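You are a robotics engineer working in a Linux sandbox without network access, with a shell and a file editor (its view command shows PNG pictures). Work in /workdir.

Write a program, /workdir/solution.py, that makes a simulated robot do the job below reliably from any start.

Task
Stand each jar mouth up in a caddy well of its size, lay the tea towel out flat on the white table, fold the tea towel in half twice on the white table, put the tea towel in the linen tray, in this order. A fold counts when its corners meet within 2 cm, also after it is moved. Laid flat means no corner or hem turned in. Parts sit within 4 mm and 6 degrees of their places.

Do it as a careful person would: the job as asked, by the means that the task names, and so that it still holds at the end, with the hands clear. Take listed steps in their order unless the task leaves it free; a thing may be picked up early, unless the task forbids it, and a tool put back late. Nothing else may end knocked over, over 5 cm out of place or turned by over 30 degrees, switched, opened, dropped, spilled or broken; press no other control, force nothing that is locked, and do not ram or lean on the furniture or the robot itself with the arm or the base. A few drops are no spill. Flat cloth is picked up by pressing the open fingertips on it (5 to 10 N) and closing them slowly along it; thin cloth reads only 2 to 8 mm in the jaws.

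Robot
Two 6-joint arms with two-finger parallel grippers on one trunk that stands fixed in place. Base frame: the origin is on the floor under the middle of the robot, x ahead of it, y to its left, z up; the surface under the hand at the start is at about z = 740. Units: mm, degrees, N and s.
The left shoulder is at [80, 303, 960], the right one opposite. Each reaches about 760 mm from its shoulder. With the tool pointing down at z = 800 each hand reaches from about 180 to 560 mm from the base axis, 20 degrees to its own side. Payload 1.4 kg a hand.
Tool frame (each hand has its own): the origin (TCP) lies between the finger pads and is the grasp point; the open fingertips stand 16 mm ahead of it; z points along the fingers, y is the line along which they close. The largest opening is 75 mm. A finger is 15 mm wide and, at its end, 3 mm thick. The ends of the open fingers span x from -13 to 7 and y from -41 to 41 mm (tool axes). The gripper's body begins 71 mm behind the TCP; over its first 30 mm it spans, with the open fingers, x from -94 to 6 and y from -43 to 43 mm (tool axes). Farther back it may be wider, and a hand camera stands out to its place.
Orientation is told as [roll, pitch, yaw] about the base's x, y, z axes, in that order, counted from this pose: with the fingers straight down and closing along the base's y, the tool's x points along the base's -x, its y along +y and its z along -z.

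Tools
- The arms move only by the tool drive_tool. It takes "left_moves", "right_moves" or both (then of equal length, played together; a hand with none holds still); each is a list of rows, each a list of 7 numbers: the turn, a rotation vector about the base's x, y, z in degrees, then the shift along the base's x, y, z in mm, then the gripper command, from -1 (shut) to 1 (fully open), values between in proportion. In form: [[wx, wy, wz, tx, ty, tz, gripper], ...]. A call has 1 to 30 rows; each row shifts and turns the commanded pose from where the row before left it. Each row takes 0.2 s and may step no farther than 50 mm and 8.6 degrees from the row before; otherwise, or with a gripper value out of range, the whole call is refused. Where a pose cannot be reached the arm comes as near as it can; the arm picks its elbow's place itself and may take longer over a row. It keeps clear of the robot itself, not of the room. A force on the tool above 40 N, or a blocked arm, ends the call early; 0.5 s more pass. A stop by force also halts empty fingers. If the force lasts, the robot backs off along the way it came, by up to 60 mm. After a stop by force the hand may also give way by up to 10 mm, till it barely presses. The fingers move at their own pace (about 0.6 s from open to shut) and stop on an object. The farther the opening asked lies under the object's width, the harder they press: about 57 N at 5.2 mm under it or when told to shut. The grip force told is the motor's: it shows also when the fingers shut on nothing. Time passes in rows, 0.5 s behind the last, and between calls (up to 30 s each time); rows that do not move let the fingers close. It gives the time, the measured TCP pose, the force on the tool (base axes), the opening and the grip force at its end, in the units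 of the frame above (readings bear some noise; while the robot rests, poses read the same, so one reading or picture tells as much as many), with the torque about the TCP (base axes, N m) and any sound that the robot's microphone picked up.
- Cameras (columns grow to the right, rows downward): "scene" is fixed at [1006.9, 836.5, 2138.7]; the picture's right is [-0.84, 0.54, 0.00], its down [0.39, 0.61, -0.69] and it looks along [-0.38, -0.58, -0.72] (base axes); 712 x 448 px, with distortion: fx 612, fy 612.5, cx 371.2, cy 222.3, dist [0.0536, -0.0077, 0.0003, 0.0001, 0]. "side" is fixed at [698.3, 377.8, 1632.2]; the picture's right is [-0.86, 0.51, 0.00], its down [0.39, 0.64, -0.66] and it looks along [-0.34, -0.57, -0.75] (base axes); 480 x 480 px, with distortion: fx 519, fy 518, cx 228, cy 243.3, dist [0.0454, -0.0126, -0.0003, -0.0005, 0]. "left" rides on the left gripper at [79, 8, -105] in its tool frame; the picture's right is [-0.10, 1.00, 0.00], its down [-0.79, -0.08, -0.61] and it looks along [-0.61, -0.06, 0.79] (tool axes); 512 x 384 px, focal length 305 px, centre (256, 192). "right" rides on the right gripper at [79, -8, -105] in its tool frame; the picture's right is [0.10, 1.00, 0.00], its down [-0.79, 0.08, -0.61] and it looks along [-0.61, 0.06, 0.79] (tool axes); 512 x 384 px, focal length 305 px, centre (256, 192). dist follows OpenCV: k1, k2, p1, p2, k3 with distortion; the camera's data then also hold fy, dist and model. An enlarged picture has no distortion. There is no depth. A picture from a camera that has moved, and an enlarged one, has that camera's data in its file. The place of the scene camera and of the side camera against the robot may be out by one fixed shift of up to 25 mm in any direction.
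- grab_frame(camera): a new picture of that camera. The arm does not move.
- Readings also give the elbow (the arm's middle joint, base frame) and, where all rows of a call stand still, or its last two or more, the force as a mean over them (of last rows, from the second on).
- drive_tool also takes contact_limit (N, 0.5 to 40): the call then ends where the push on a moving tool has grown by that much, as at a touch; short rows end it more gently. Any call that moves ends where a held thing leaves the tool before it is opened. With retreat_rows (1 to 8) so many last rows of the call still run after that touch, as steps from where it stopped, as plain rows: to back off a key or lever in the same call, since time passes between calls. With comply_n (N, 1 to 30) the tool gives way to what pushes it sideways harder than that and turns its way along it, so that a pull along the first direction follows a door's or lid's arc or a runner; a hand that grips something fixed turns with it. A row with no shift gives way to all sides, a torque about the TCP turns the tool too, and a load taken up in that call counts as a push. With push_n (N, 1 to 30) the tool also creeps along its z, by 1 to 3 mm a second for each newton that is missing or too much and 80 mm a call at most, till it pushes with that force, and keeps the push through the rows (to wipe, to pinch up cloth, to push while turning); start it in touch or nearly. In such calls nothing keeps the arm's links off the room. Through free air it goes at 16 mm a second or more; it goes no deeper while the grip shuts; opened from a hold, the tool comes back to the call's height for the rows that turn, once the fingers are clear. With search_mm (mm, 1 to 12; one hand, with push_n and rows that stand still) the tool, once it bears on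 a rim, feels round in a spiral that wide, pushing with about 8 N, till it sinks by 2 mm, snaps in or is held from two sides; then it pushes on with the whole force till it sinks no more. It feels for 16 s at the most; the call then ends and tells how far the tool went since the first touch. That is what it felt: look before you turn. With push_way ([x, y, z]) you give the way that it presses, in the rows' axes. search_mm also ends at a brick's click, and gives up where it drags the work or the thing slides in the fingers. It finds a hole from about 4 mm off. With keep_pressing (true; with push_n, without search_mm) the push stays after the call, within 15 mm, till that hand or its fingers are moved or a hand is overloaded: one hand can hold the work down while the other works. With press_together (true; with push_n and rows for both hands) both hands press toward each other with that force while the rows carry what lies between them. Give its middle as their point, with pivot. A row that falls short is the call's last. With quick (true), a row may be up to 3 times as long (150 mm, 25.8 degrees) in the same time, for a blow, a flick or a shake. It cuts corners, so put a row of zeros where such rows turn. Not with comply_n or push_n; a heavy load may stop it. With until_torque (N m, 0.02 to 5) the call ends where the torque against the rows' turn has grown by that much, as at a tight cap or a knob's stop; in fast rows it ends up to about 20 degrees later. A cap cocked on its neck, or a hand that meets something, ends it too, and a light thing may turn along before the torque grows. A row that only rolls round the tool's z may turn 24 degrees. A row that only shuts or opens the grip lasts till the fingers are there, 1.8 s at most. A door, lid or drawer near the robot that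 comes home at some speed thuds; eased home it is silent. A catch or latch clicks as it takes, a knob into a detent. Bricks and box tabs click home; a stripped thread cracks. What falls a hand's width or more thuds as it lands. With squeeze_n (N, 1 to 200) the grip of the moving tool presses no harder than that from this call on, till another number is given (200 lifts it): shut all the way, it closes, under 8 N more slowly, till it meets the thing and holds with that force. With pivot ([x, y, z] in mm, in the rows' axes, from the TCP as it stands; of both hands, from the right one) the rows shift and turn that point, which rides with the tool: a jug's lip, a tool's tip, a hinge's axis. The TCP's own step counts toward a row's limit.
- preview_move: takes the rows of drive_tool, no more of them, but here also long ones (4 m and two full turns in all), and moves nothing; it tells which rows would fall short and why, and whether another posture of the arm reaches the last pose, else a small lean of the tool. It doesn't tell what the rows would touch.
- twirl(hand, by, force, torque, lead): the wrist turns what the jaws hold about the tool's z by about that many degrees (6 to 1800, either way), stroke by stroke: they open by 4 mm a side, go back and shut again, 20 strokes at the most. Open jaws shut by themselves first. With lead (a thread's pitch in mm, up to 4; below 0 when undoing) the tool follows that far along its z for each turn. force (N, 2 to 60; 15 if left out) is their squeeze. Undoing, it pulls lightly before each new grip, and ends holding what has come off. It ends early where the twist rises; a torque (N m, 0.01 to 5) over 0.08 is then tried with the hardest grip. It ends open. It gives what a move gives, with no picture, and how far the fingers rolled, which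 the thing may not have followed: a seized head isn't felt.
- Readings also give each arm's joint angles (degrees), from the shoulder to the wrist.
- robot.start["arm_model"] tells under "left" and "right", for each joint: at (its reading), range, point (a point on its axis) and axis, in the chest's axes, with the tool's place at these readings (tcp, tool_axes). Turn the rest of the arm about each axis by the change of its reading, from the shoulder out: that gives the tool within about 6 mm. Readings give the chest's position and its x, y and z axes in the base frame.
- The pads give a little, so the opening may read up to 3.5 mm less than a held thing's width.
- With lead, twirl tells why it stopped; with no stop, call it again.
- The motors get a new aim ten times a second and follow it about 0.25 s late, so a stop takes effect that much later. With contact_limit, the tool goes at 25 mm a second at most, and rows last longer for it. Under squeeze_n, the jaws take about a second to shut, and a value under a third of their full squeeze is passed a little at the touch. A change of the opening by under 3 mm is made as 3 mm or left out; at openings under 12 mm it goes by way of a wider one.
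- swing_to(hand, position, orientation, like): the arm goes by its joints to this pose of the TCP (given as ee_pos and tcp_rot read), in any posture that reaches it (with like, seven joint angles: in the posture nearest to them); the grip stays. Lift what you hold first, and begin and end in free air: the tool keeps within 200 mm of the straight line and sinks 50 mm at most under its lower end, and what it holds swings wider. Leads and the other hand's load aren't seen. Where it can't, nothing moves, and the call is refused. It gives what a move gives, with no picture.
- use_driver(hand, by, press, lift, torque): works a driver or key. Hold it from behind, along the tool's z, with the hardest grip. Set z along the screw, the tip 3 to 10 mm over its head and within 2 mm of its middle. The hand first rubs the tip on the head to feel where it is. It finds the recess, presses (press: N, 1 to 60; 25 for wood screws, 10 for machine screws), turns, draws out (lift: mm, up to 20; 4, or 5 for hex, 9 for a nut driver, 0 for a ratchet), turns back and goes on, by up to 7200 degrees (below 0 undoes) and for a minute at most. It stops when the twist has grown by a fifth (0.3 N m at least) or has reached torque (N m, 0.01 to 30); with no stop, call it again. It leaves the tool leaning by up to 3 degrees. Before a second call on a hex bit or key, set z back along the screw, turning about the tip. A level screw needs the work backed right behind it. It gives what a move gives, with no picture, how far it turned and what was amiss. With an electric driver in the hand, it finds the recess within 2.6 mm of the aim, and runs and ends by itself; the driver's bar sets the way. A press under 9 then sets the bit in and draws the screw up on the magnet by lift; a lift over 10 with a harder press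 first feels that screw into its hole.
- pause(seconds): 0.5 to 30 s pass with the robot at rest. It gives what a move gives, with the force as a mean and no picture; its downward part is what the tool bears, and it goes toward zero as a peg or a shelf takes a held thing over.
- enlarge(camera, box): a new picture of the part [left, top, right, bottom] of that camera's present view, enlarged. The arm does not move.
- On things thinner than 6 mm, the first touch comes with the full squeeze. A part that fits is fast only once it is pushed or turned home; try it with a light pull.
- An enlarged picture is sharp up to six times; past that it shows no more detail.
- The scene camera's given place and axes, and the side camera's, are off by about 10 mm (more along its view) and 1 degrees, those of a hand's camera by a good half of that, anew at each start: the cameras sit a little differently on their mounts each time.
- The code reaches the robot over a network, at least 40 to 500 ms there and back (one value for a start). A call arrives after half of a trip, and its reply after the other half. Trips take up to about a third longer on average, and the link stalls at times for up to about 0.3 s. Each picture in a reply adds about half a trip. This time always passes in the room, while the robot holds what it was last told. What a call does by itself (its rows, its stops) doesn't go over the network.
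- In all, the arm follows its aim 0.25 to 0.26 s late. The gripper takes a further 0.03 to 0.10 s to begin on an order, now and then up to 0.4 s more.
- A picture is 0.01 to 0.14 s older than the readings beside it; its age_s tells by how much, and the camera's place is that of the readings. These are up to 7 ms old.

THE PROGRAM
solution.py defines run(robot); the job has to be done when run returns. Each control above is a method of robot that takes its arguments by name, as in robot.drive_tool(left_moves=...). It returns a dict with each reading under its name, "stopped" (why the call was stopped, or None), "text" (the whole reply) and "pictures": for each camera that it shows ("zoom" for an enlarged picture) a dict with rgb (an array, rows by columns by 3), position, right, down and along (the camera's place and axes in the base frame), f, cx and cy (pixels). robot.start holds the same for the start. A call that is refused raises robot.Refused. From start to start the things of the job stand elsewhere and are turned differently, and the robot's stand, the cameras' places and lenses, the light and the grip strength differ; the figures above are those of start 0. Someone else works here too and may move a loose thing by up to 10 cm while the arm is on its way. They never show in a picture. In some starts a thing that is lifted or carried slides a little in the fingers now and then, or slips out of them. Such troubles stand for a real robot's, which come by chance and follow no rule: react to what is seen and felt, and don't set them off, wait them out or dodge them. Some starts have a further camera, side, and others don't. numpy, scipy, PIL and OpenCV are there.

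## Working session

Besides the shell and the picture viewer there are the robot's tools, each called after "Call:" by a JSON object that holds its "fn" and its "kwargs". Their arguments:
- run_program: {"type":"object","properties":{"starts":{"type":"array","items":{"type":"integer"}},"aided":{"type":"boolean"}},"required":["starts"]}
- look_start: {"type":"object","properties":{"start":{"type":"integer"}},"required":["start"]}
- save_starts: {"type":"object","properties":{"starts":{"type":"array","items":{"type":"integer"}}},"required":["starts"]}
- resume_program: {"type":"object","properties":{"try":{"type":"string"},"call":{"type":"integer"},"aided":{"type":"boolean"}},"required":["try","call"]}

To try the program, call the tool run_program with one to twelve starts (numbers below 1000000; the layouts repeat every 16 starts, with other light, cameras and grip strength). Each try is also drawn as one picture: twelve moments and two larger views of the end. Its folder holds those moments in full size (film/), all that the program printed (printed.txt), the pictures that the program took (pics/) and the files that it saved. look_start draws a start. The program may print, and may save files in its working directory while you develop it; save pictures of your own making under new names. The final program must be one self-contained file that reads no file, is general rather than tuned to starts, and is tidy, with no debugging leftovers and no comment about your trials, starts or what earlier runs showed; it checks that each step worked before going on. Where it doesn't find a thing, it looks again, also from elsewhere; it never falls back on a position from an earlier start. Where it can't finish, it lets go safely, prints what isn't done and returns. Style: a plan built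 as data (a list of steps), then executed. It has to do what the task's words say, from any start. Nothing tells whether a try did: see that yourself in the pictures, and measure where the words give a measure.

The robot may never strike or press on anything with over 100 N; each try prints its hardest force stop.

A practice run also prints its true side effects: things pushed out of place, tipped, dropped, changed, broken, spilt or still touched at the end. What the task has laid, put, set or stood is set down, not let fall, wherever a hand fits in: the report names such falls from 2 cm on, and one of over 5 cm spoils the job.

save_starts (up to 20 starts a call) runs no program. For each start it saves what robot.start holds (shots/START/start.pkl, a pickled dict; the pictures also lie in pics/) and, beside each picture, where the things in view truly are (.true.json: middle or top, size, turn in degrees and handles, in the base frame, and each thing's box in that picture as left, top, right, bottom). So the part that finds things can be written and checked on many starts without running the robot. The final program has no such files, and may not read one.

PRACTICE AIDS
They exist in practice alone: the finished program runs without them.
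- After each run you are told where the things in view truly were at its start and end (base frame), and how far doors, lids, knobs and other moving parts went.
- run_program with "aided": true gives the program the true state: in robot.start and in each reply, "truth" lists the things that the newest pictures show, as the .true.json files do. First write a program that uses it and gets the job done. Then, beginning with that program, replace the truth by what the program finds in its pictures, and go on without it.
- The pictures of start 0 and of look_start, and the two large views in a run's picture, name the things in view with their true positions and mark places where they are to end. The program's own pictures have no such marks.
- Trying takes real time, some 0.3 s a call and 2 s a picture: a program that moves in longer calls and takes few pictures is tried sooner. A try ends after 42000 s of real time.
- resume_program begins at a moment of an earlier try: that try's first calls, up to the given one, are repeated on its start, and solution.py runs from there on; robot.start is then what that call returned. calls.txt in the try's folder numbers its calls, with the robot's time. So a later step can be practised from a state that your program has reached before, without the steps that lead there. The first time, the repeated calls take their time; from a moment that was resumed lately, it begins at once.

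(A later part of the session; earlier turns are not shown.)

```bash
cd /workdir; ls -la /tmp/cs.pk; cat dev/t70.py; cat dev/t74.py | head -50; cat dev/t57.py | head -50
```

```text
-rw-r--r-- 1 agent agent 123710864 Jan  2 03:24 /tmp/cs.pk
"""collect close-ups with truth -> /tmp/cu.pk"""
import sys,re,pickle,glob,os; sys.path.insert(0,'/workdir/dev')
from lg import *; import sol; from sol import *
exec(open('/workdir/dev/jr.py').read())
class R: pass
out=[]
for run in sorted(os.path.basename(d) for d in glob.glob('/workdir/runs/076_start*')):
    txt=open(f'/workdir/runs/{run}/out.txt').read(); L=load(run,False)
    for m in re.finditer(r"see_towel \('(t\d+)', 'area ([\d.]+) seen [\d.]+ rag (\d+)'",txt):
        tag,area,rag=m.group(1),float(m.group(2)),int(m.group(3)); n=int(tag[1:])
        if rag>=25 or n<200 and area<.4: continue
        st,known=pickle.load(open(f'/workdir/runs/{run}/{tag}.pk','rb')); r=R(); r.known=known; f=truth_map(st,r)
        true=np.array([f(c) for c in known['tea towel']['own_corners']]); views=[]
        k=n
        while k>0 and not (L[k][0] in('grab_frame','enlarge') and L[k][1]['camera'] in('left','right') and False): 
            k-=1
            if n-k>12: break
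        vs=[]
        for i in range(n+1,len(L)):
            name,kw,rep=L[i]
            if name not in('enlarge','grab_frame') or kw['camera'] not in('left','right'): break
            p=list(rep['pictures'].values())[0]; p=dict(p,rgb=cv2.imdecode(p['rgb'],1)); vs.append(View(st.cameras[kw['camera']],p,st.arms))
        fx=[]
        for i in range(n,n-3,-1):
            name,kw,rep=L[i]
            if name in('enlarge','grab_frame') and kw['camera'] in('scene','side'):
                p=list(rep['pictures'].values())[0]; p=dict(p,rgb=cv2.imdecode(p['rgb'],1)); fx.append(View(st.cameras[kw['camera']],p,st.arms))
        if vs: out.append(dict(run=run,tag=tag,area=area,rag=rag,true=true,views=vs,open=known['tea towel'].get('lies_open')))
        print(run,tag,area,rag,len(vs),end=' | ')
pickle.dump(out,open('/tmp/cu.pk','wb')); print(len(out))
import sys,pickle,time; sys.path.insert(0,'/workdir/dev')
from lg import *; from sol import *
exec(open('/workdir/dev/stack.py').read())
S=pickle.load(open('/tmp/cs.pk','rb')); n=int(sys.argv[1]); ims=[]
def frame(s):
    c=s['true']; g=list(s['g']); m=c[g].mean(0); v=s['view']; z=m[2]=740+2.*len(g)
    G=Grid(m,70,1.); sh=np.log(G.map(v,blur(v.rgb,1),z)+12); t=sh[...,2]-sh[...,0]; ok=G.shown(v,z); lo,hi=np.percentile(t[ok],[15,92]); cloth=ok&(t>lo+.5*(hi-lo))
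    d=thread_directions(G.map(v,blur(v.rgb,1),z))[cv2.erode(cv2.morphologyEx(np.uint8(cloth),cv2.MORPH_CLOSE,disc(7)),disc(2))>0].sum(); a=np.angle(d)/4
    inw=unit(at_height(G.points[cloth].mean(0),z)-m); ways=sorted(heading(a+np.arange(4)*np.pi/2),key=lambda w:-w@inw)[:2]
    H=np.array(ways); own=(at_height(G.points[cloth],z)-m)@H.T
    if len(g)<=2:
        far=[k for k in range(4) if k not in g]; lat=unit(c[far].mean(0)-m) if len(g)==2 else unit(c[3-g[0]]-m); ways.sort(key=lambda w:abs(w@lat))
    H=np.array(ways); own=(at_height(G.points[cloth],z)-m)@H.T
    return m+(np.percentile(own,1.5,axis=0)-4)@H,H
TYPE={0:(1,1),1:(0,1),2:(0,0),3:(1,0)}; rooms={}
for s in [s for s in S if len(s['g'])==n][int(sys.argv[2]):][:int(sys.argv[3])]:
    if s['run'] not in rooms: rooms[s['run']]=pickle.load(open('/workdir/runs/076_%s/step1.pk'%s['run'],'rb'))[0].room
    p,H=frame(s); v=s['view']; c=s['true'][list(s['g'])]; t0=time.time(); top=s['g'][c[:,2].argmax()]
    pale=(1-2*np.array(TYPE[top]))@H
    K=Corner(rooms[s['run']],v,Patch(p,H,pale)); Z={1:1.3,2:1.9,4:3}[n]; N=int(101*Z)
    match,T=K.top(0 if n==1 else 14)
    rgb=sample(v.rgb,v.project(p+square(np.arange(N)/Z-30)@H),0); im=np.ascontiguousarray(rgb[...,::-1]); P=lambda o:tuple(((np.array(o)+30)*Z).round().astype(int).tolist())
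    M=np.zeros((N,N),np.uint8); q=((K.own+30)*Z).round().astype(int).clip(0,N-1); M[q[:,1],q[:,0]]=1; M=cv2.morphologyEx(M,cv2.MORPH_CLOSE,disc(2))
    cs,_=cv2.findContours(M,cv2.RETR_EXTERNAL,cv2.CHAIN_APPROX_NONE); cv2.drawContours(im,cs,-1,(0,255,255),1)
    for h in T.hems: cv2.line(im,P((T.corner-p)@H.T),P((T.corner+25*h-p)@H.T),(0,0,255),1)
    cv2.circle(im,P(K.edge),3,(0,160,0),1)
    cv2.putText(im,'%s %s c%d'%(s['run'][5:],s['tag'],top),(3,11),0,.4,(0,0,220),1)
    o=''
    if n==1:
        ms=[Corner.top(K,0)[0] for K.patch in [replace(K.patch,pale=np.array(w)@H) for w in ((1,1),(1,-1),(-1,1),(-1,-1))]]; o='%.2f'%sorted(ms)[-2 if max(ms)==match else -1]
    cv2.putText(im,'%.2f %s b%.0f'%(match,o,K.bluntness),(3,N-4),0,.45,(0,0,255),1); ims.append(im)
C={1:12,2:8,4:5}[n]; ims+=[0*ims[0]]*(-len(ims)%C); cv2.imwrite('/workdir/view/a.png',np.vstack([np.hstack(ims[i:i+C]) for i in range(0,len(ims),C)]))
import sys,pickle,time,glob,numpy as np; sys.path.insert(0,'/workdir/dev'); import sol; from sol import *
sys.modules['__main__'].__dict__.update({k:v for k,v in sol.__dict__.items() if isinstance(v,type)})
np.set_printoptions(precision=1,suppress=True,linewidth=200,legacy='1.25')
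exec(open("/workdir/dev/kit3.py").read())
def T(m,f,a,b):
    o=heading(f); l=left_of(o); t=Oblong(at_height(m,740.)+np.array([a*o-b*l,a*o+b*l,-a*o+b*l,-a*o-b*l]),o,np.array([1.,1,0])); t.closed=o; return t
def chain(st,t,ways,cost,size):
    for k in range(5):
        t0=time.time(); pl=better_places(st,t,ways,cost,3.*2**k); sl=partial(slides,st,t,pl); h=next(filter(None,(best_haul(st,c()) for c in (partial(sl,1),partial(sl,.5),partial(ways,st,t)))),None)
        print('   ',t.corners.mean(0)[:2].round(),round(bearing(t.closed)/DEG),h and show_haul(h),'%.0fs'%(time.time()-t0),[round(p[0]) for p in pl],flush=True)
        if not isinstance(h,Slide): return h,t
        turn=h.turn-np.clip(h.turn/2,-SLIDE_LAG,SLIDE_LAG); t=T(np.mean([p.track[-1] for p in h.pulls.values()],0),bearing(t.closed)+turn,*size)
    return None,t
```

```bash
cd /workdir; cat > dev/t83.py <<'E'
"""collect single-corner close-ups of a run -> /tmp/sc_RUN.pk"""
import sys,re,pickle,glob,os; sys.path.insert(0,'/workdir/dev')
from lg import *; import sol; from sol import *
exec(open('/workdir/dev/jr.py').read())
class R: pass
out=[]
for run in sorted(os.path.basename(d) for d in glob.glob('/workdir/runs/%s_start*'%sys.argv[1])):
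    L=None
    for l in open(f'/workdir/runs/{run}/out.txt'):
        m=re.search(r"see_towel \('(t\d+)', 'area ([\d.]+)",l)
        if m: tag,area=m.group(1),float(m.group(2)); st=None
        m=re.match(r"\[(\d+) .*\] (single_layer|ledges) (.*?) at \[(.*?)\]",l)
        if m and (area>.85 or m.group(2)=='ledges'):
            L=L or load(run,False)
            if st is None:
                st,known=pickle.load(open(f'/workdir/runs/{run}/{tag}.pk','rb')); r=R(); r.known=known; f=truth_map(st,r); true=np.array([f(c) for c in known['tea towel']['own_corners']])
            name,kw,rep=L[int(m.group(1))]; p=list(rep['pictures'].values())[0]; p=dict(p,rgb=cv2.imdecode(p['rgb'],1)); v=View(st.cameras[kw['camera']],p,st.arms)
            out.append(dict(run=run,tag=tag,n=int(m.group(1)),kind=m.group(2),label=m.group(3),at=np.array(m.group(4).split(),float),true=true,view=v,room=st.room))
pickle.dump(out,open('/tmp/sc_%s.pk'%sys.argv[1],'wb')); print(len(out))
E
python3 dev/t83.py 091
cat > dev/t84.py <<'E'
import sys,pickle,time; sys.path.insert(0,'/workdir/dev')
from lg import *; from sol import *
S=[s for s in pickle.load(open('/tmp/sc_091.pk','rb')) if s['kind']=='single_layer']; rooms={}
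for s in pickle.load(open('/tmp/cs.pk','rb')):
    if len(s['g'])==1:
        if s['run'] not in rooms: rooms[s['run']]=pickle.load(open('/workdir/runs/076_%s/step1.pk'%s['run'],'rb'))[0].room
        if np.ptp(s['true'],axis=0).max()>300 and min(norm(s['true'][i]-s['true'][j]) for i in range(4) for j in range(i))>240: S.append(dict(s,room=rooms[s['run']],at=s['true'][s['g'][0],:2],run='076_'+s['run']))
out=[]
for s in S:
    c=s['true']; k=norm(c[:,:2]-s['at']).argmin(); H=unit(at_height(np.array([c[k-1]-c[k],c[(k+1)%4]-c[k]]),0.)); b=bearing(H.sum(0)); H=heading(b+np.array([-45,45])*DEG)
    try: K=Corner(s['room'],s['view'],Patch(at_height(s['at'],CLOTH_Z),H,H.sum(0)))
    except Trouble: continue
    fits=[replace(K.patch,pale=signs@K.patch.hems).fitted(K.view,8) for signs in square([-1,1]).reshape(4,2)]
    T,match=max(fits,key=lambda f:f[1]-.01*norm(K.patch.own(f[0].corner))); old=K.single_layer()[1]; own=K.patch.own(K.points)
    ch=norm(own).min(); d=np.sort(own.sum(1))[3]; ar=(own.sum(1)<d+14).sum()/4; off=K.patch.own(T.corner); ty=tuple((T.hems@T.pale>0).astype(int))
    ok=sum(ty)=={0:2,2:0}.get(k,1)
    Z=1.25; N=int(80*Z); p=K.patch.corner; im=np.ascontiguousarray(sample(K.view.rgb,K.view.project(p+square(np.arange(N)/Z-22)@H),0)[...,::-1]); P=lambda q:tuple(((K.patch.own(q)+22)*Z).round().astype(int).tolist())
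    M=np.zeros((N,N),np.uint8); q=((own+22)*Z).round().astype(int).clip(0,N-1); M[q[:,1],q[:,0]]=1
    cv2.drawContours(im,cv2.findContours(M,cv2.RETR_EXTERNAL,cv2.CHAIN_APPROX_NONE)[0],-1,(0,255,255),1)
    for h in T.hems: cv2.line(im,P(T.corner),P(T.corner+20*h),(0,0,255),1)
    t=K.view.on_plane(K.view.project(c[k]),CLOTH_Z); cv2.circle(im,P(t),2,(255,0,255),-1)
    cv2.putText(im,'%.0f a%.0f f%.0f'%(ch,ar,old),(1,10),0,.38,(0,0,200),1); cv2.putText(im,'c%d z%.0f %.2f%s'%(k,c[k,2]-740,match,'' if ok else ' X'),(1,N-3),0,.38,(0,255,255),1)
    out.append((ch,ar,old,match,norm(off),K.patch.own(t).sum()/1.41,im))
out.sort(key=lambda o:-o[1]); print(len(out)); pickle.dump(out,open('/tmp/f.pk','wb'))
ims=[o[-1] for o in out[:135]]; C=15; ims+=[0*ims[0]]*(-len(ims)%C); cv2.imwrite('/workdir/view/a.png',np.vstack([np.hstack(ims[i:i+C]) for i in range(0,len(ims),C)]))
E
python3 dev/t84.py
```

```text
94
190
```

View /workdir/view/a.png

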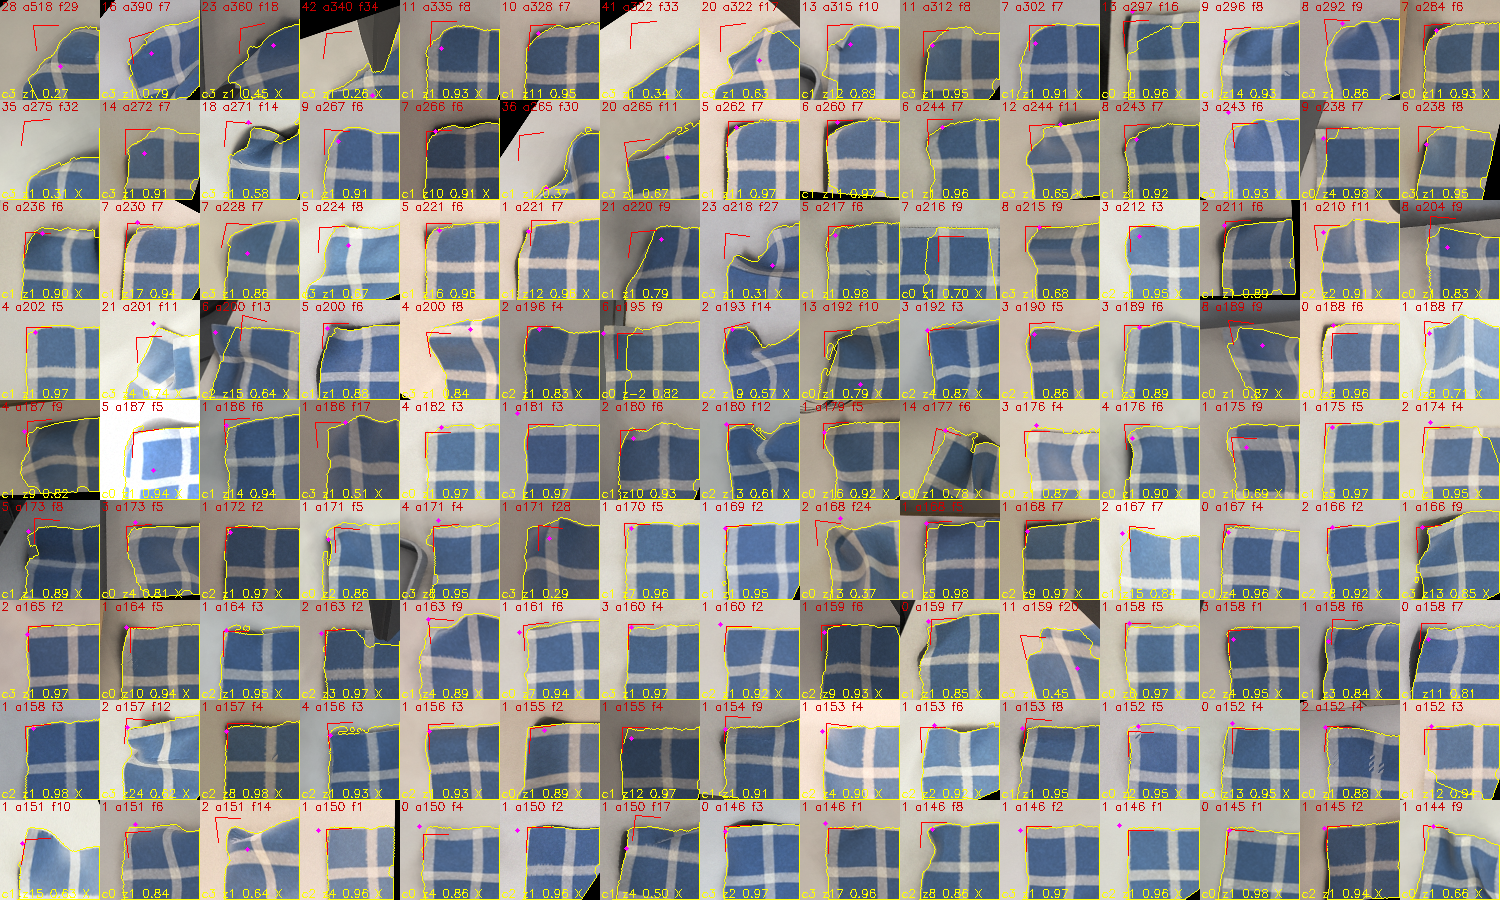

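```bash
cd /workdir; grep -n "HAUL\|see_towel\|done\|TROUBLE\|send\|pinch\|carry" runs/091_start53/out.txt | cut -c1-230 | tail -24; python3 - <<'E'
import sys,pickle; sys.path.insert(0,'/workdir/dev'); import sol; from sol import *
np.set_printoptions(precision=0,suppress=True)
for s in range(49,61):
    try:
        st,k=pickle.load(open(f'/workdir/runs/091_start{s}/step0.pk','rb')); r=st.room; print(s,s%16,'table',r.table.middle[:2],round(r.table.place[2]/DEG),'tray',r.tray.middle[:2],'caddy',r.caddy.middle[:2],round(r.caddy.place[2]/DEG))
    except Exception as e: print(s,e)
E
python3 dev/pick.py 3 091 53:228,256,280
```

```text
33:[228 369s r446 c19] see_towel ('t228', 'area 0.24 seen 1.00 rag 66', 'sides', array([136., 299., 136., 299.]), 'true', [174, 184, 99, 113, 93, 271], array([ 1., 15., 52.,  1.]), 'err', array([ 40., 138.,  60.,   4.]), 0.24)
34:[228 369s r455 c27] HAUL Haul TOP_LAYER c19.9 gap10 turn301 r [ 406 -298]>[ 209 -121] l [526 -98]>[ 642 -121]
35:[239 420s r643 c28] pinch ([[6, 0, 13], [6, -6, 17]], [('r', 2.7, 19), ('l', 2.7, 15)], [[581, -115, 1], [709, -207, 1], [621, -190, 31], [538, -49, 1]], [157, 166, 79, 95, 90, 232])
36:[248 444s r810 c29] carry ([[6, 0, -2], [-7, -4, -5]], [('r', 2.7, 19), ('l', 2.7, 14)], [[333, -160, 1], [505, -353, 22], [418, -218, 2], [499, -20, 1]], [260, 214, 217, 161, 104, 334])
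37:[250 451s r841 c29] done [[331, -157, 1], [545, -367, 1], [418, -214, 1], [498, -14, 1]] [300, 216, 221, 199, 103, 357]  
39:[256 460s r851 c30] see_towel ('t256', 'area 0.55 seen 1.00 rag 49', 'sides', array([183., 402., 251., 264.]), 'true', [300, 216, 221, 199, 103, 357], array([1., 1., 1., 1.]), 'err', array([102., 225., 198., 110.]), 0.57)
40:[256 460s r857 c35] HAUL Haul TOP_LAYER c11.1 gap31 turn46 l [390  42]>[249 147] r [261 -81]>[ 249 -117]
41:[267 504s r1003 c36] pinch ([[-4, -10, 14], [12, 13, 14]], [('l', 2.7, 11), ('r', 2.3, 56)], [[325, -165, 1], [532, -357, 2], [421, -213, 1], [498, -14, 1]], [282, 214, 230, 182, 107, 345])
44:[272 520s r1094 c36] send left hand out of reach, approached as far as the arm can
45:[272 520s r1094 c36] carry TROUBLE a move fell short: left hand out of reach, approached as far as the arm can
46:[272 520s r1094 c36] haul TROUBLE a move fell short: left hand out of reach, approached as far as the arm can
48:[280 528s r1118 c38] see_towel ('t280', 'area 0.46 seen 1.00 rag 45', 'sides', array([153., 314., 244., 280.]), 'true', [143, 213, 160, 99, 234, 184], array([2., 1., 1., 1.]), 'err', array([150.,  74.,  27.,  40.]), 0.47)
49:[280 528s r1132 c52] HAUL Haul TOP_LAYER c18.9 gap26 turn244 r [ 456 -109]>[ 209 -121] l [347 116]>[ 642 -121]
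50:[291 581s r1293 c53] pinch ([[-6, 6, 16], [-1, 2, 12]], [('r', 3.0, 7), ('l', 1.9, 6)], [[311, -280, 3], [451, -209, 1], [503, -134, 1], [294, -113, 1]], [157, 210, 168, 91, 241, 184])
53:[297 595s r1389 c53] send TROUBLE something slipped from the fingers
54:[303 610s r1514 c53] carry ([[0, 0, -1], [2, 1, 2]], [('r', 2.7, 6), ('l', 1.1, 0)], [[158, -319, 25], [492, -414, -83], [535, -374, -53], [181, -329, 1]], [364, 361, 35, 66, 389, 333])
55:[305 615s r1537 c53] done [[347, -322, -666], [141, -332, -725], [196, -255, -739], [399, -372, -672]] [215, 244, 73, 95, 181, 266]  
56:[327 657s r1731 c57] see_towel TROUBLE the tea towel is not in sight
59:[353 715s r1982 c62] see_towel TROUBLE the tea towel is not in sight
61:Not done: lay the tea towel out flat; fold the tea towel in half; fold the tea towel in half again; put the tea towel in the linen tray (the tea towel is not in sight).
49 1 table [547. -25.] 91 tray [ 451. -349.] caddy [563. 407.] -18
50 2 table [495. -28.] 91 tray [ 397. -356.] caddy [385. 346.] 183
51 3 table [547. -20.] 92 tray [ 456. -347.] caddy [447. 368.] 178
52 4 table [541. -83.] 90 tray [ 441. -411.] caddy [449. 301.] 0
53 5 table [559. -94.] 176 tray [ 339. -258.] caddy [455. 244.] -4
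54 6 table [496. -72.] 92 tray [ 406. -403.] caddy [447. 357.] -151
55 7 table [496. -74.] 92 tray [ 402. -401.] caddy [351. 388.] 23
56 8 table [494. -78.] 92 tray [ 404. -405.] caddy [415. 356.] -15
57 9 table [441. -40.] 89 tray [ 333. -364.] caddy [348. 377.] -12
58 10 table [497. -13.] 93 tray [ 412. -339.] caddy [355. 423.] 39
59 11 table [543. 254.] 89 tray [433. -68.] caddy [433. 711.] -12
60 12 table [435. -28.] 90 tray [ 335. -356.] caddy [444. 405.] -142
```

View /workdir/view/a.png

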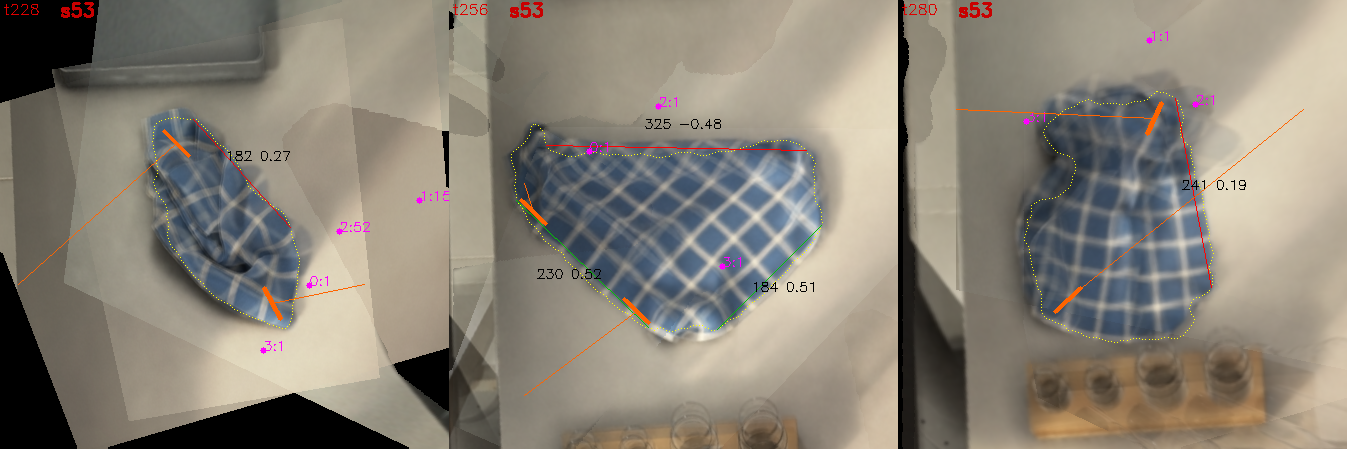

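```bash
cd /workdir; cat src/40_find.py; sed -n 1,110p src/55_survey.py; head -12 runs/091_start53/out.txt | cut -c1-200
```

```text
# ---------------------------------------------------------------------------- finding rigid things

def find_round_holes(view):
    """Middles and radii of dark, wooden, round spots at the height of the caddy's top."""
    picture = blur(view.rgb, 0.8)
    red, warmth = picture[..., 0].copy(), (picture[..., 0] - picture[..., 2]) / (picture[..., 0] + 10)
    ring, holes = heading(np.arange(0, 2 * np.pi, 0.4)), []
    for level in range(40, 235, 10):
        contours, _ = cv2.findContours((red < level).astype(np.uint8), cv2.RETR_LIST, cv2.CHAIN_APPROX_NONE)
        for contour in contours:
            if not 24 <= len(contour) <= 900:
                continue
            outline = view.on_plane(contour[:, 0], CADDY_TOP)[:, :2]
            if not 30 < np.ptp(outline, axis=0).max() < 100:
                continue
            middle, (short, long), angle = cv2.fitEllipse(outline.astype(np.float32))
            if not (30 < short < 85 and long < 1.4 * short):
                continue
            roughness = norm((outline - middle) @ turn_about(2, angle * DEG)[:2, :2] / [short, long]).std() * 2
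            middle, radius = at_height(middle, CADDY_TOP), (short + long) / 4
            inner, outer = (view.project(middle + k * radius * ring) for k in (0.6, 1.22))
            if (roughness < 0.06 and np.median(sample(red, inner, 255)) < level
                    and np.median(sample(warmth, outer, 0)) > 0.2):
                holes.append((roughness, middle, radius))
    kept = []
    for _, middle, radius in sorted(holes, key=lambda hole: hole[0]):
        if all(norm(middle - other) > 25 for other, _ in kept):
            kept.append((middle, radius))
    return kept[:8]


def find_caddy(view):
    """The caddy's place as the view shows it, with the wells it was told by; or None."""
    holes, best = find_round_holes(view), None
    for first, last in itertools.permutations(range(len(holes)), 2):
        for i, j in ((0, 3), (0, 2), (1, 3)):
            step = (holes[last][0] - holes[first][0]) / (WELL_PLACES[j] - WELL_PLACES[i])
            scale, origin = norm(step), holes[first][0] - WELL_PLACES[i] * step
            wells, score = {}, -abs(np.log(scale))
            for well, (x, size) in enumerate(zip(WELL_PLACES, WELL_RADII)):
                for middle, radius in holes:
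                    misfit = norm(middle - origin - x * step) / 6 + abs(radius / scale - size) / 5
                    if misfit < 1.3:
                        wells[well], score = middle, score + 2 - misfit
            if 0.75 < scale < 1.33 and len(wells) >= 3 and (best is None or score > best[0]):
                best = (score, [origin[0], origin[1], bearing(step)], wells)
    return best and best[1:]


def align_to_wells(view, caddy, wells):
    """Shifts a view's pose till the caddy's wells lie where they were seen."""
    pixels = view.project(np.array(list(wells.values())))
    points = caddy.to_room(np.array([[WELL_PLACES[well], 0, CADDY_TOP] for well in wells]))
    solve_pose(view, points.repeat(2, 0), pixels.repeat(2, 0), np.tile(np.eye(2), (len(wells), 1)), 100)


class Grid:
    """A level square of cells, onto which pictures are mapped as if seen from above."""

    def __init__(self, middle, half, cell):
        self.cell, self.origin = cell, np.asarray(middle, float)[:2] - half
        self.points = self.origin + square(np.arange(0, 2 * half + cell / 2, cell))

    def map(self, view, image, z, outside=0.0):
        return sample(image, view.project(at_height(self.points, z)), outside)

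    def shown(self, view, z):
        """Which cells a view shows at height z."""
        return (self.map(view, view.unhidden(), z) > 0.9) & (view.depth(at_height(self.points, z)) > 50)

    def merge(self, views, z, feature):
        """The mean of a feature of the mapped pictures; steep views count most."""
        total = weight = 0.0
        for view in views:
            scale = self.cell * view.focal / max(view.position[2] - z, 200)
            colours = self.map(view, blur(view.rgb, max(0.6, 0.25 * scale)), z)
            steepness = unit(view.position - at_height(self.points, z))[..., 2]
            share = np.float32(cv2.erode(np.uint8(self.shown(view, z)), disc(2)) * steepness)
            total, weight = total + share * feature(colours), weight + share
        return total / (weight + 0.2)

    def to_room(self, cells):
        return self.origin + self.cell * np.asarray(cells, float)

    def to_cells(self, points):
        return (np.asarray(points)[..., :2] - self.origin) / self.cell


def best_rectangle(grid, evidence, half, allowed):
    """The score and place of the oblong whose sides have most `evidence(outward normal)`."""
    middle, size = (len(allowed) - 1) / 2, allowed.shape
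    reach, best = np.round(half / grid.cell).astype(int), (-np.inf, None)
    for degrees in np.arange(0, 180, grid.cell / half[0] / DEG):
        warp = cv2.getRotationMatrix2D((middle, middle), degrees, 1)
        axes, score = turn_about(2, degrees * DEG)[:2, :2], 0
        for axis, way in itertools.product((0, 1), (1, -1)):
            side = cv2.blur(cv2.warpAffine(evidence(np.float32(way * axes[:, axis])), warp, size),
                            tuple(np.roll([1, 2 * reach[1 - axis] - 3], axis).tolist()))
            score = score + np.sqrt(np.maximum(np.roll(side, -way * reach[axis], 1 - axis), 0)) / 4
        _, peak, _, cell = cv2.minMaxLoc(score * cv2.warpAffine(np.float32(allowed), warp, size))
        if peak > best[0]:
            best = (peak, [*grid.to_room(middle + axes @ (np.array(cell) - middle)), degrees * DEG])
    return best


def edge_directions(shade):
    slopes = np.array(np.gradient(blur(shade, 0.8))[::-1])
    return slopes / (np.hypot(*slopes) + 0.04)


def find_moved_caddy(views, caddy):
    """The score and place of the best match of the caddy's edges near where it was."""
    grid, best = Grid(caddy.middle, 300, 3), (-np.inf, None)
    slopes = grid.merge(views, CADDY_TOP, lambda colours: edge_directions(np.log(colours + 20) @ [2, 0, -1.2]))
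    for turn in np.arange(-45, 46, 1.5) * DEG:
        points, normals, _ = Landmark.caddy(caddy.place + [0, 0, turn]).edges
        pattern = np.zeros((111, 111, 2), np.float32)
        columns, rows = np.rint(grid.to_cells(points)).astype(int).T - 45
        pattern[rows, columns] = -normals[:, :2] / len(points)
        _, peak, _, cell = cv2.minMaxLoc(cv2.matchTemplate(np.float32(np.dstack(slopes)), pattern, cv2.TM_CCORR))
        best = max(best, (peak, [*grid.to_room(np.add(cell, 55)), caddy.place[2] + turn]))
    return best


def find_table(views, caddy):
    """The white table is the bright oblong that the caddy stands on or at."""
    grid = Grid(caddy.middle, 1150, 8)
    slopes = grid.merge(views, TABLE_Z, lambda colours: edge_directions(np.log(colours[..., 1:].mean(axis=2) + 20)))
    near_caddy = norm(grid.points - caddy.middle[:2]) < norm(TABLE_HALF) + 80
    return best_rectangle(grid, lambda normal: -np.tensordot(normal, slopes, 1), TABLE_HALF, near_caddy)


def find_tray(views, table, caddy):
    """The tray's walls show as a dark, colourless frame."""
    def dark_line(colours):
        shade = np.log(colours + 20)
        tint = shade[..., 2] - shade[..., 0]
        coloured = cv2.dilate(np.uint8(abs(tint - cv2.blur(tint, (41, 41))) > 0.2), disc(3))
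        depth = cv2.morphologyEx(shade[..., 1], cv2.MORPH_BLACKHAT, disc(7))
        return np.clip(depth / 0.4 - 0.15, 0, 1) * (1 - coloured)

    grid = Grid(table.middle, 600, 4)
    lines = grid.merge(views, (TRAY_TOP + TRAY_FLOOR) / 2, dark_line)
    lines *= (table.outside(grid.points) < -4) & (caddy.outside(grid.points) > 25)
    return best_rectangle(grid, lambda normal: lines, TRAY_HALF - 2, table.outside(grid.points) < -30)


# ------------------------------------------------------------------------- getting to know the room

def sight_caddy(station, view):
    """Registers the caddy in a view whose pose may still be far out; tells whether it was seen."""
    room, calibration = station.room, station.calibration
    found = view and find_caddy(view)
    if found:
        room.caddy = room.caddy or calibration.add_landmark(Landmark.caddy(found[0]))
        align_to_wells(view, room.caddy, found[1])
    if not (found and calibration.register(view, [room.caddy], reach_mm=7)):
        return False
    calibration.solve()
    return True


def search_caddy(station):
    """Sweeps the hands' cameras over the table till one shows the caddy."""
    for pitch, swivel, arm in itertools.product((75, 55), (0, -35, 35, -70, 70), station.arms):
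        posture = np.array([swivel * arm.side, -35, 118, pitch, 0, 0]) * DEG
        if station.clearance(arm, posture) > 25:
            station.travel(arm, posture)
            if sight_caddy(station, station.look(station.cameras[arm.name])):
                return arm
    raise Trouble("the caddy is not in sight")


def calibrate_arm(station, arm, wanted=4):
    """Shows the caddy to a hand's camera from the postures that tell most about the arm."""
    camera, calibration, views, seen, failed = station.cameras[arm.name], station.calibration, [], 0, []

    def worth(joints):
        return (calibration.worth(camera, joints, caddy) - 0.4 * abs(joints - arm.joints).max()
                - sum(4 * np.exp(-norm(arm.camera(joints)[0] - eye) / 100) for eye in failed))

    for _ in range(3 * wanted):
        caddy = station.room.caddy
        wells = caddy.to_room(np.array([[x, y, CADDY_TOP] for x in range(-135, 136, 45) for y in (-25, 25)]))
        postures, steepness = station.viewpoints(arm, wells, margin=15 if seen else 35)
        lowest = steepness.min(axis=1)
        if not lowest.any():
            continue
        station.visit(arm, sorted(postures[lowest > min(0.45, 0.75 * lowest.max())][:60], key=worth, reverse=True))
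        views.append(station.look(camera))
        view = views[-1]
        if view.scale(caddy.middle) < 0.62:
            view = station.look(camera, surroundings(caddy.corners, 25 if seen > 1 else 70))
        if not sight_caddy(station, view):
            failed.append(views[-1].position)
        elif (seen := seen + 1) == wanted:
            break
    if seen < 2:
        raise Trouble(f"the {arm.name} camera did not make out the caddy")
    return views


def calibrate_on_caddy(station):
    """Calibrates all cameras and both arms; fixed cameras that miss the caddy are given up."""
    first, views = search_caddy(station), []
    for arm in (first, station.rig.other(first)):
        station.park(station.rig.other(arm))
        views += calibrate_arm(station, arm)
        around = at_height(arm.base, TABLE_Z) + square_steps(600, 100)
        views += station.overlook([arm] * 2, around[(around[:, 0] > 0) & (norm(around - arm.base) < 700)])
    corners = station.room.caddy.corners
    station.park(showing=corners)
    for camera in list(station.fixed):
        sight_caddy(station, station.look(camera, surroundings(corners, 130)))
        if not sight_caddy(station, station.look(camera, surroundings(corners, 30))):
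            station.fixed.remove(camera)
    return views + [station.look(camera) for camera in station.fixed]


def table_points(table, step=90):
    points = table.to_room(at_height(square_steps(TABLE_HALF[0], step), TABLE_Z))
    return points[table.outside(points) < 0]


def calibrate_on_table(station, views):
    """Finds the table and refines the calibration on its edges and on the fingertips."""
    room, calibration = station.room, station.calibration
    clarity, place = find_table([view.refresh() for view in views], room.caddy)
    if clarity < 0.35:
        raise Trouble("the white table is not in sight")
    room.table = calibration.add_landmark(Landmark.table(place))
    views = views + station.overlook(station.arms * 2, table_points(room.table))
    for arm in station.arms:
        camera = station.cameras[arm.name]
        tips = find_fingertips(camera, [view for view in views if view.camera is camera])
        if tips is not None:
            calibration.fingertips[camera] = tips
    earlier = len(calibration.sightings)
    for reach in (22, 8):
        del calibration.sightings[earlier:]
        for view in views:
            calibration.register(view.refresh(), [room.table, room.caddy], reach)
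        calibration.solve()
    if calibration.misses.std() > 1.6:
        raise Trouble("the pictures do not agree with each other")
    return [view.refresh() for view in views]


def locate_tray(station, views):
    room = station.room
    clarity, place = find_tray(views, room.table, room.caddy)
    if clarity < 0.3:
        raise Trouble("the linen tray is not in sight")
    room.tray = Landmark.tray(place)


def missing_kinds(room):
[0 0s r0 c1] STEP find the things on the table
[48 82s r88 c6] STEP FAILED the linen tray is not in sight
[52 92s r97 c6] STEP find the things on the table
[102 181s r193 c14] SAVED step0 after call 102
[102 181s r193 c14] STEP stand the jars in the caddy
[102 181s r193 c15] next_transfer ('small', array([436.65, 108.22, 740.  ]), 0, 'left', array([ 20.  , -26.98, -33.82]), np.float64(16.6))
[118 212s r226 c15] check_grip SLID
[119 212s r227 c15] measure_caddy (array([-1.9, -0.6,  1.4]), 0.43)
[127 226s r251 c15] enter (np.True_, array([ -3.,  -3., -14.]), (array([ 325., -219.,  -20.]), 0, [435.0, 260.0], -91.0))
[128 228s r255 c15] seat (True, array([ -2.,  -2., -22.]), (array([ 325., -219.,  -20.]), 0, [435.0, 260.0], -91.0))
[132 234s r263 c15] run (array([ 325., -219.,  -20.]), 0, [435.0, 260.0], -91.0)
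[132 234s r263 c16] next_transfer ('large', array([660.65,  17.47, 740.  ]), 3, 'left', array([ 50.  , -25.19, -39.2 ]), np.float64(14.3))
```

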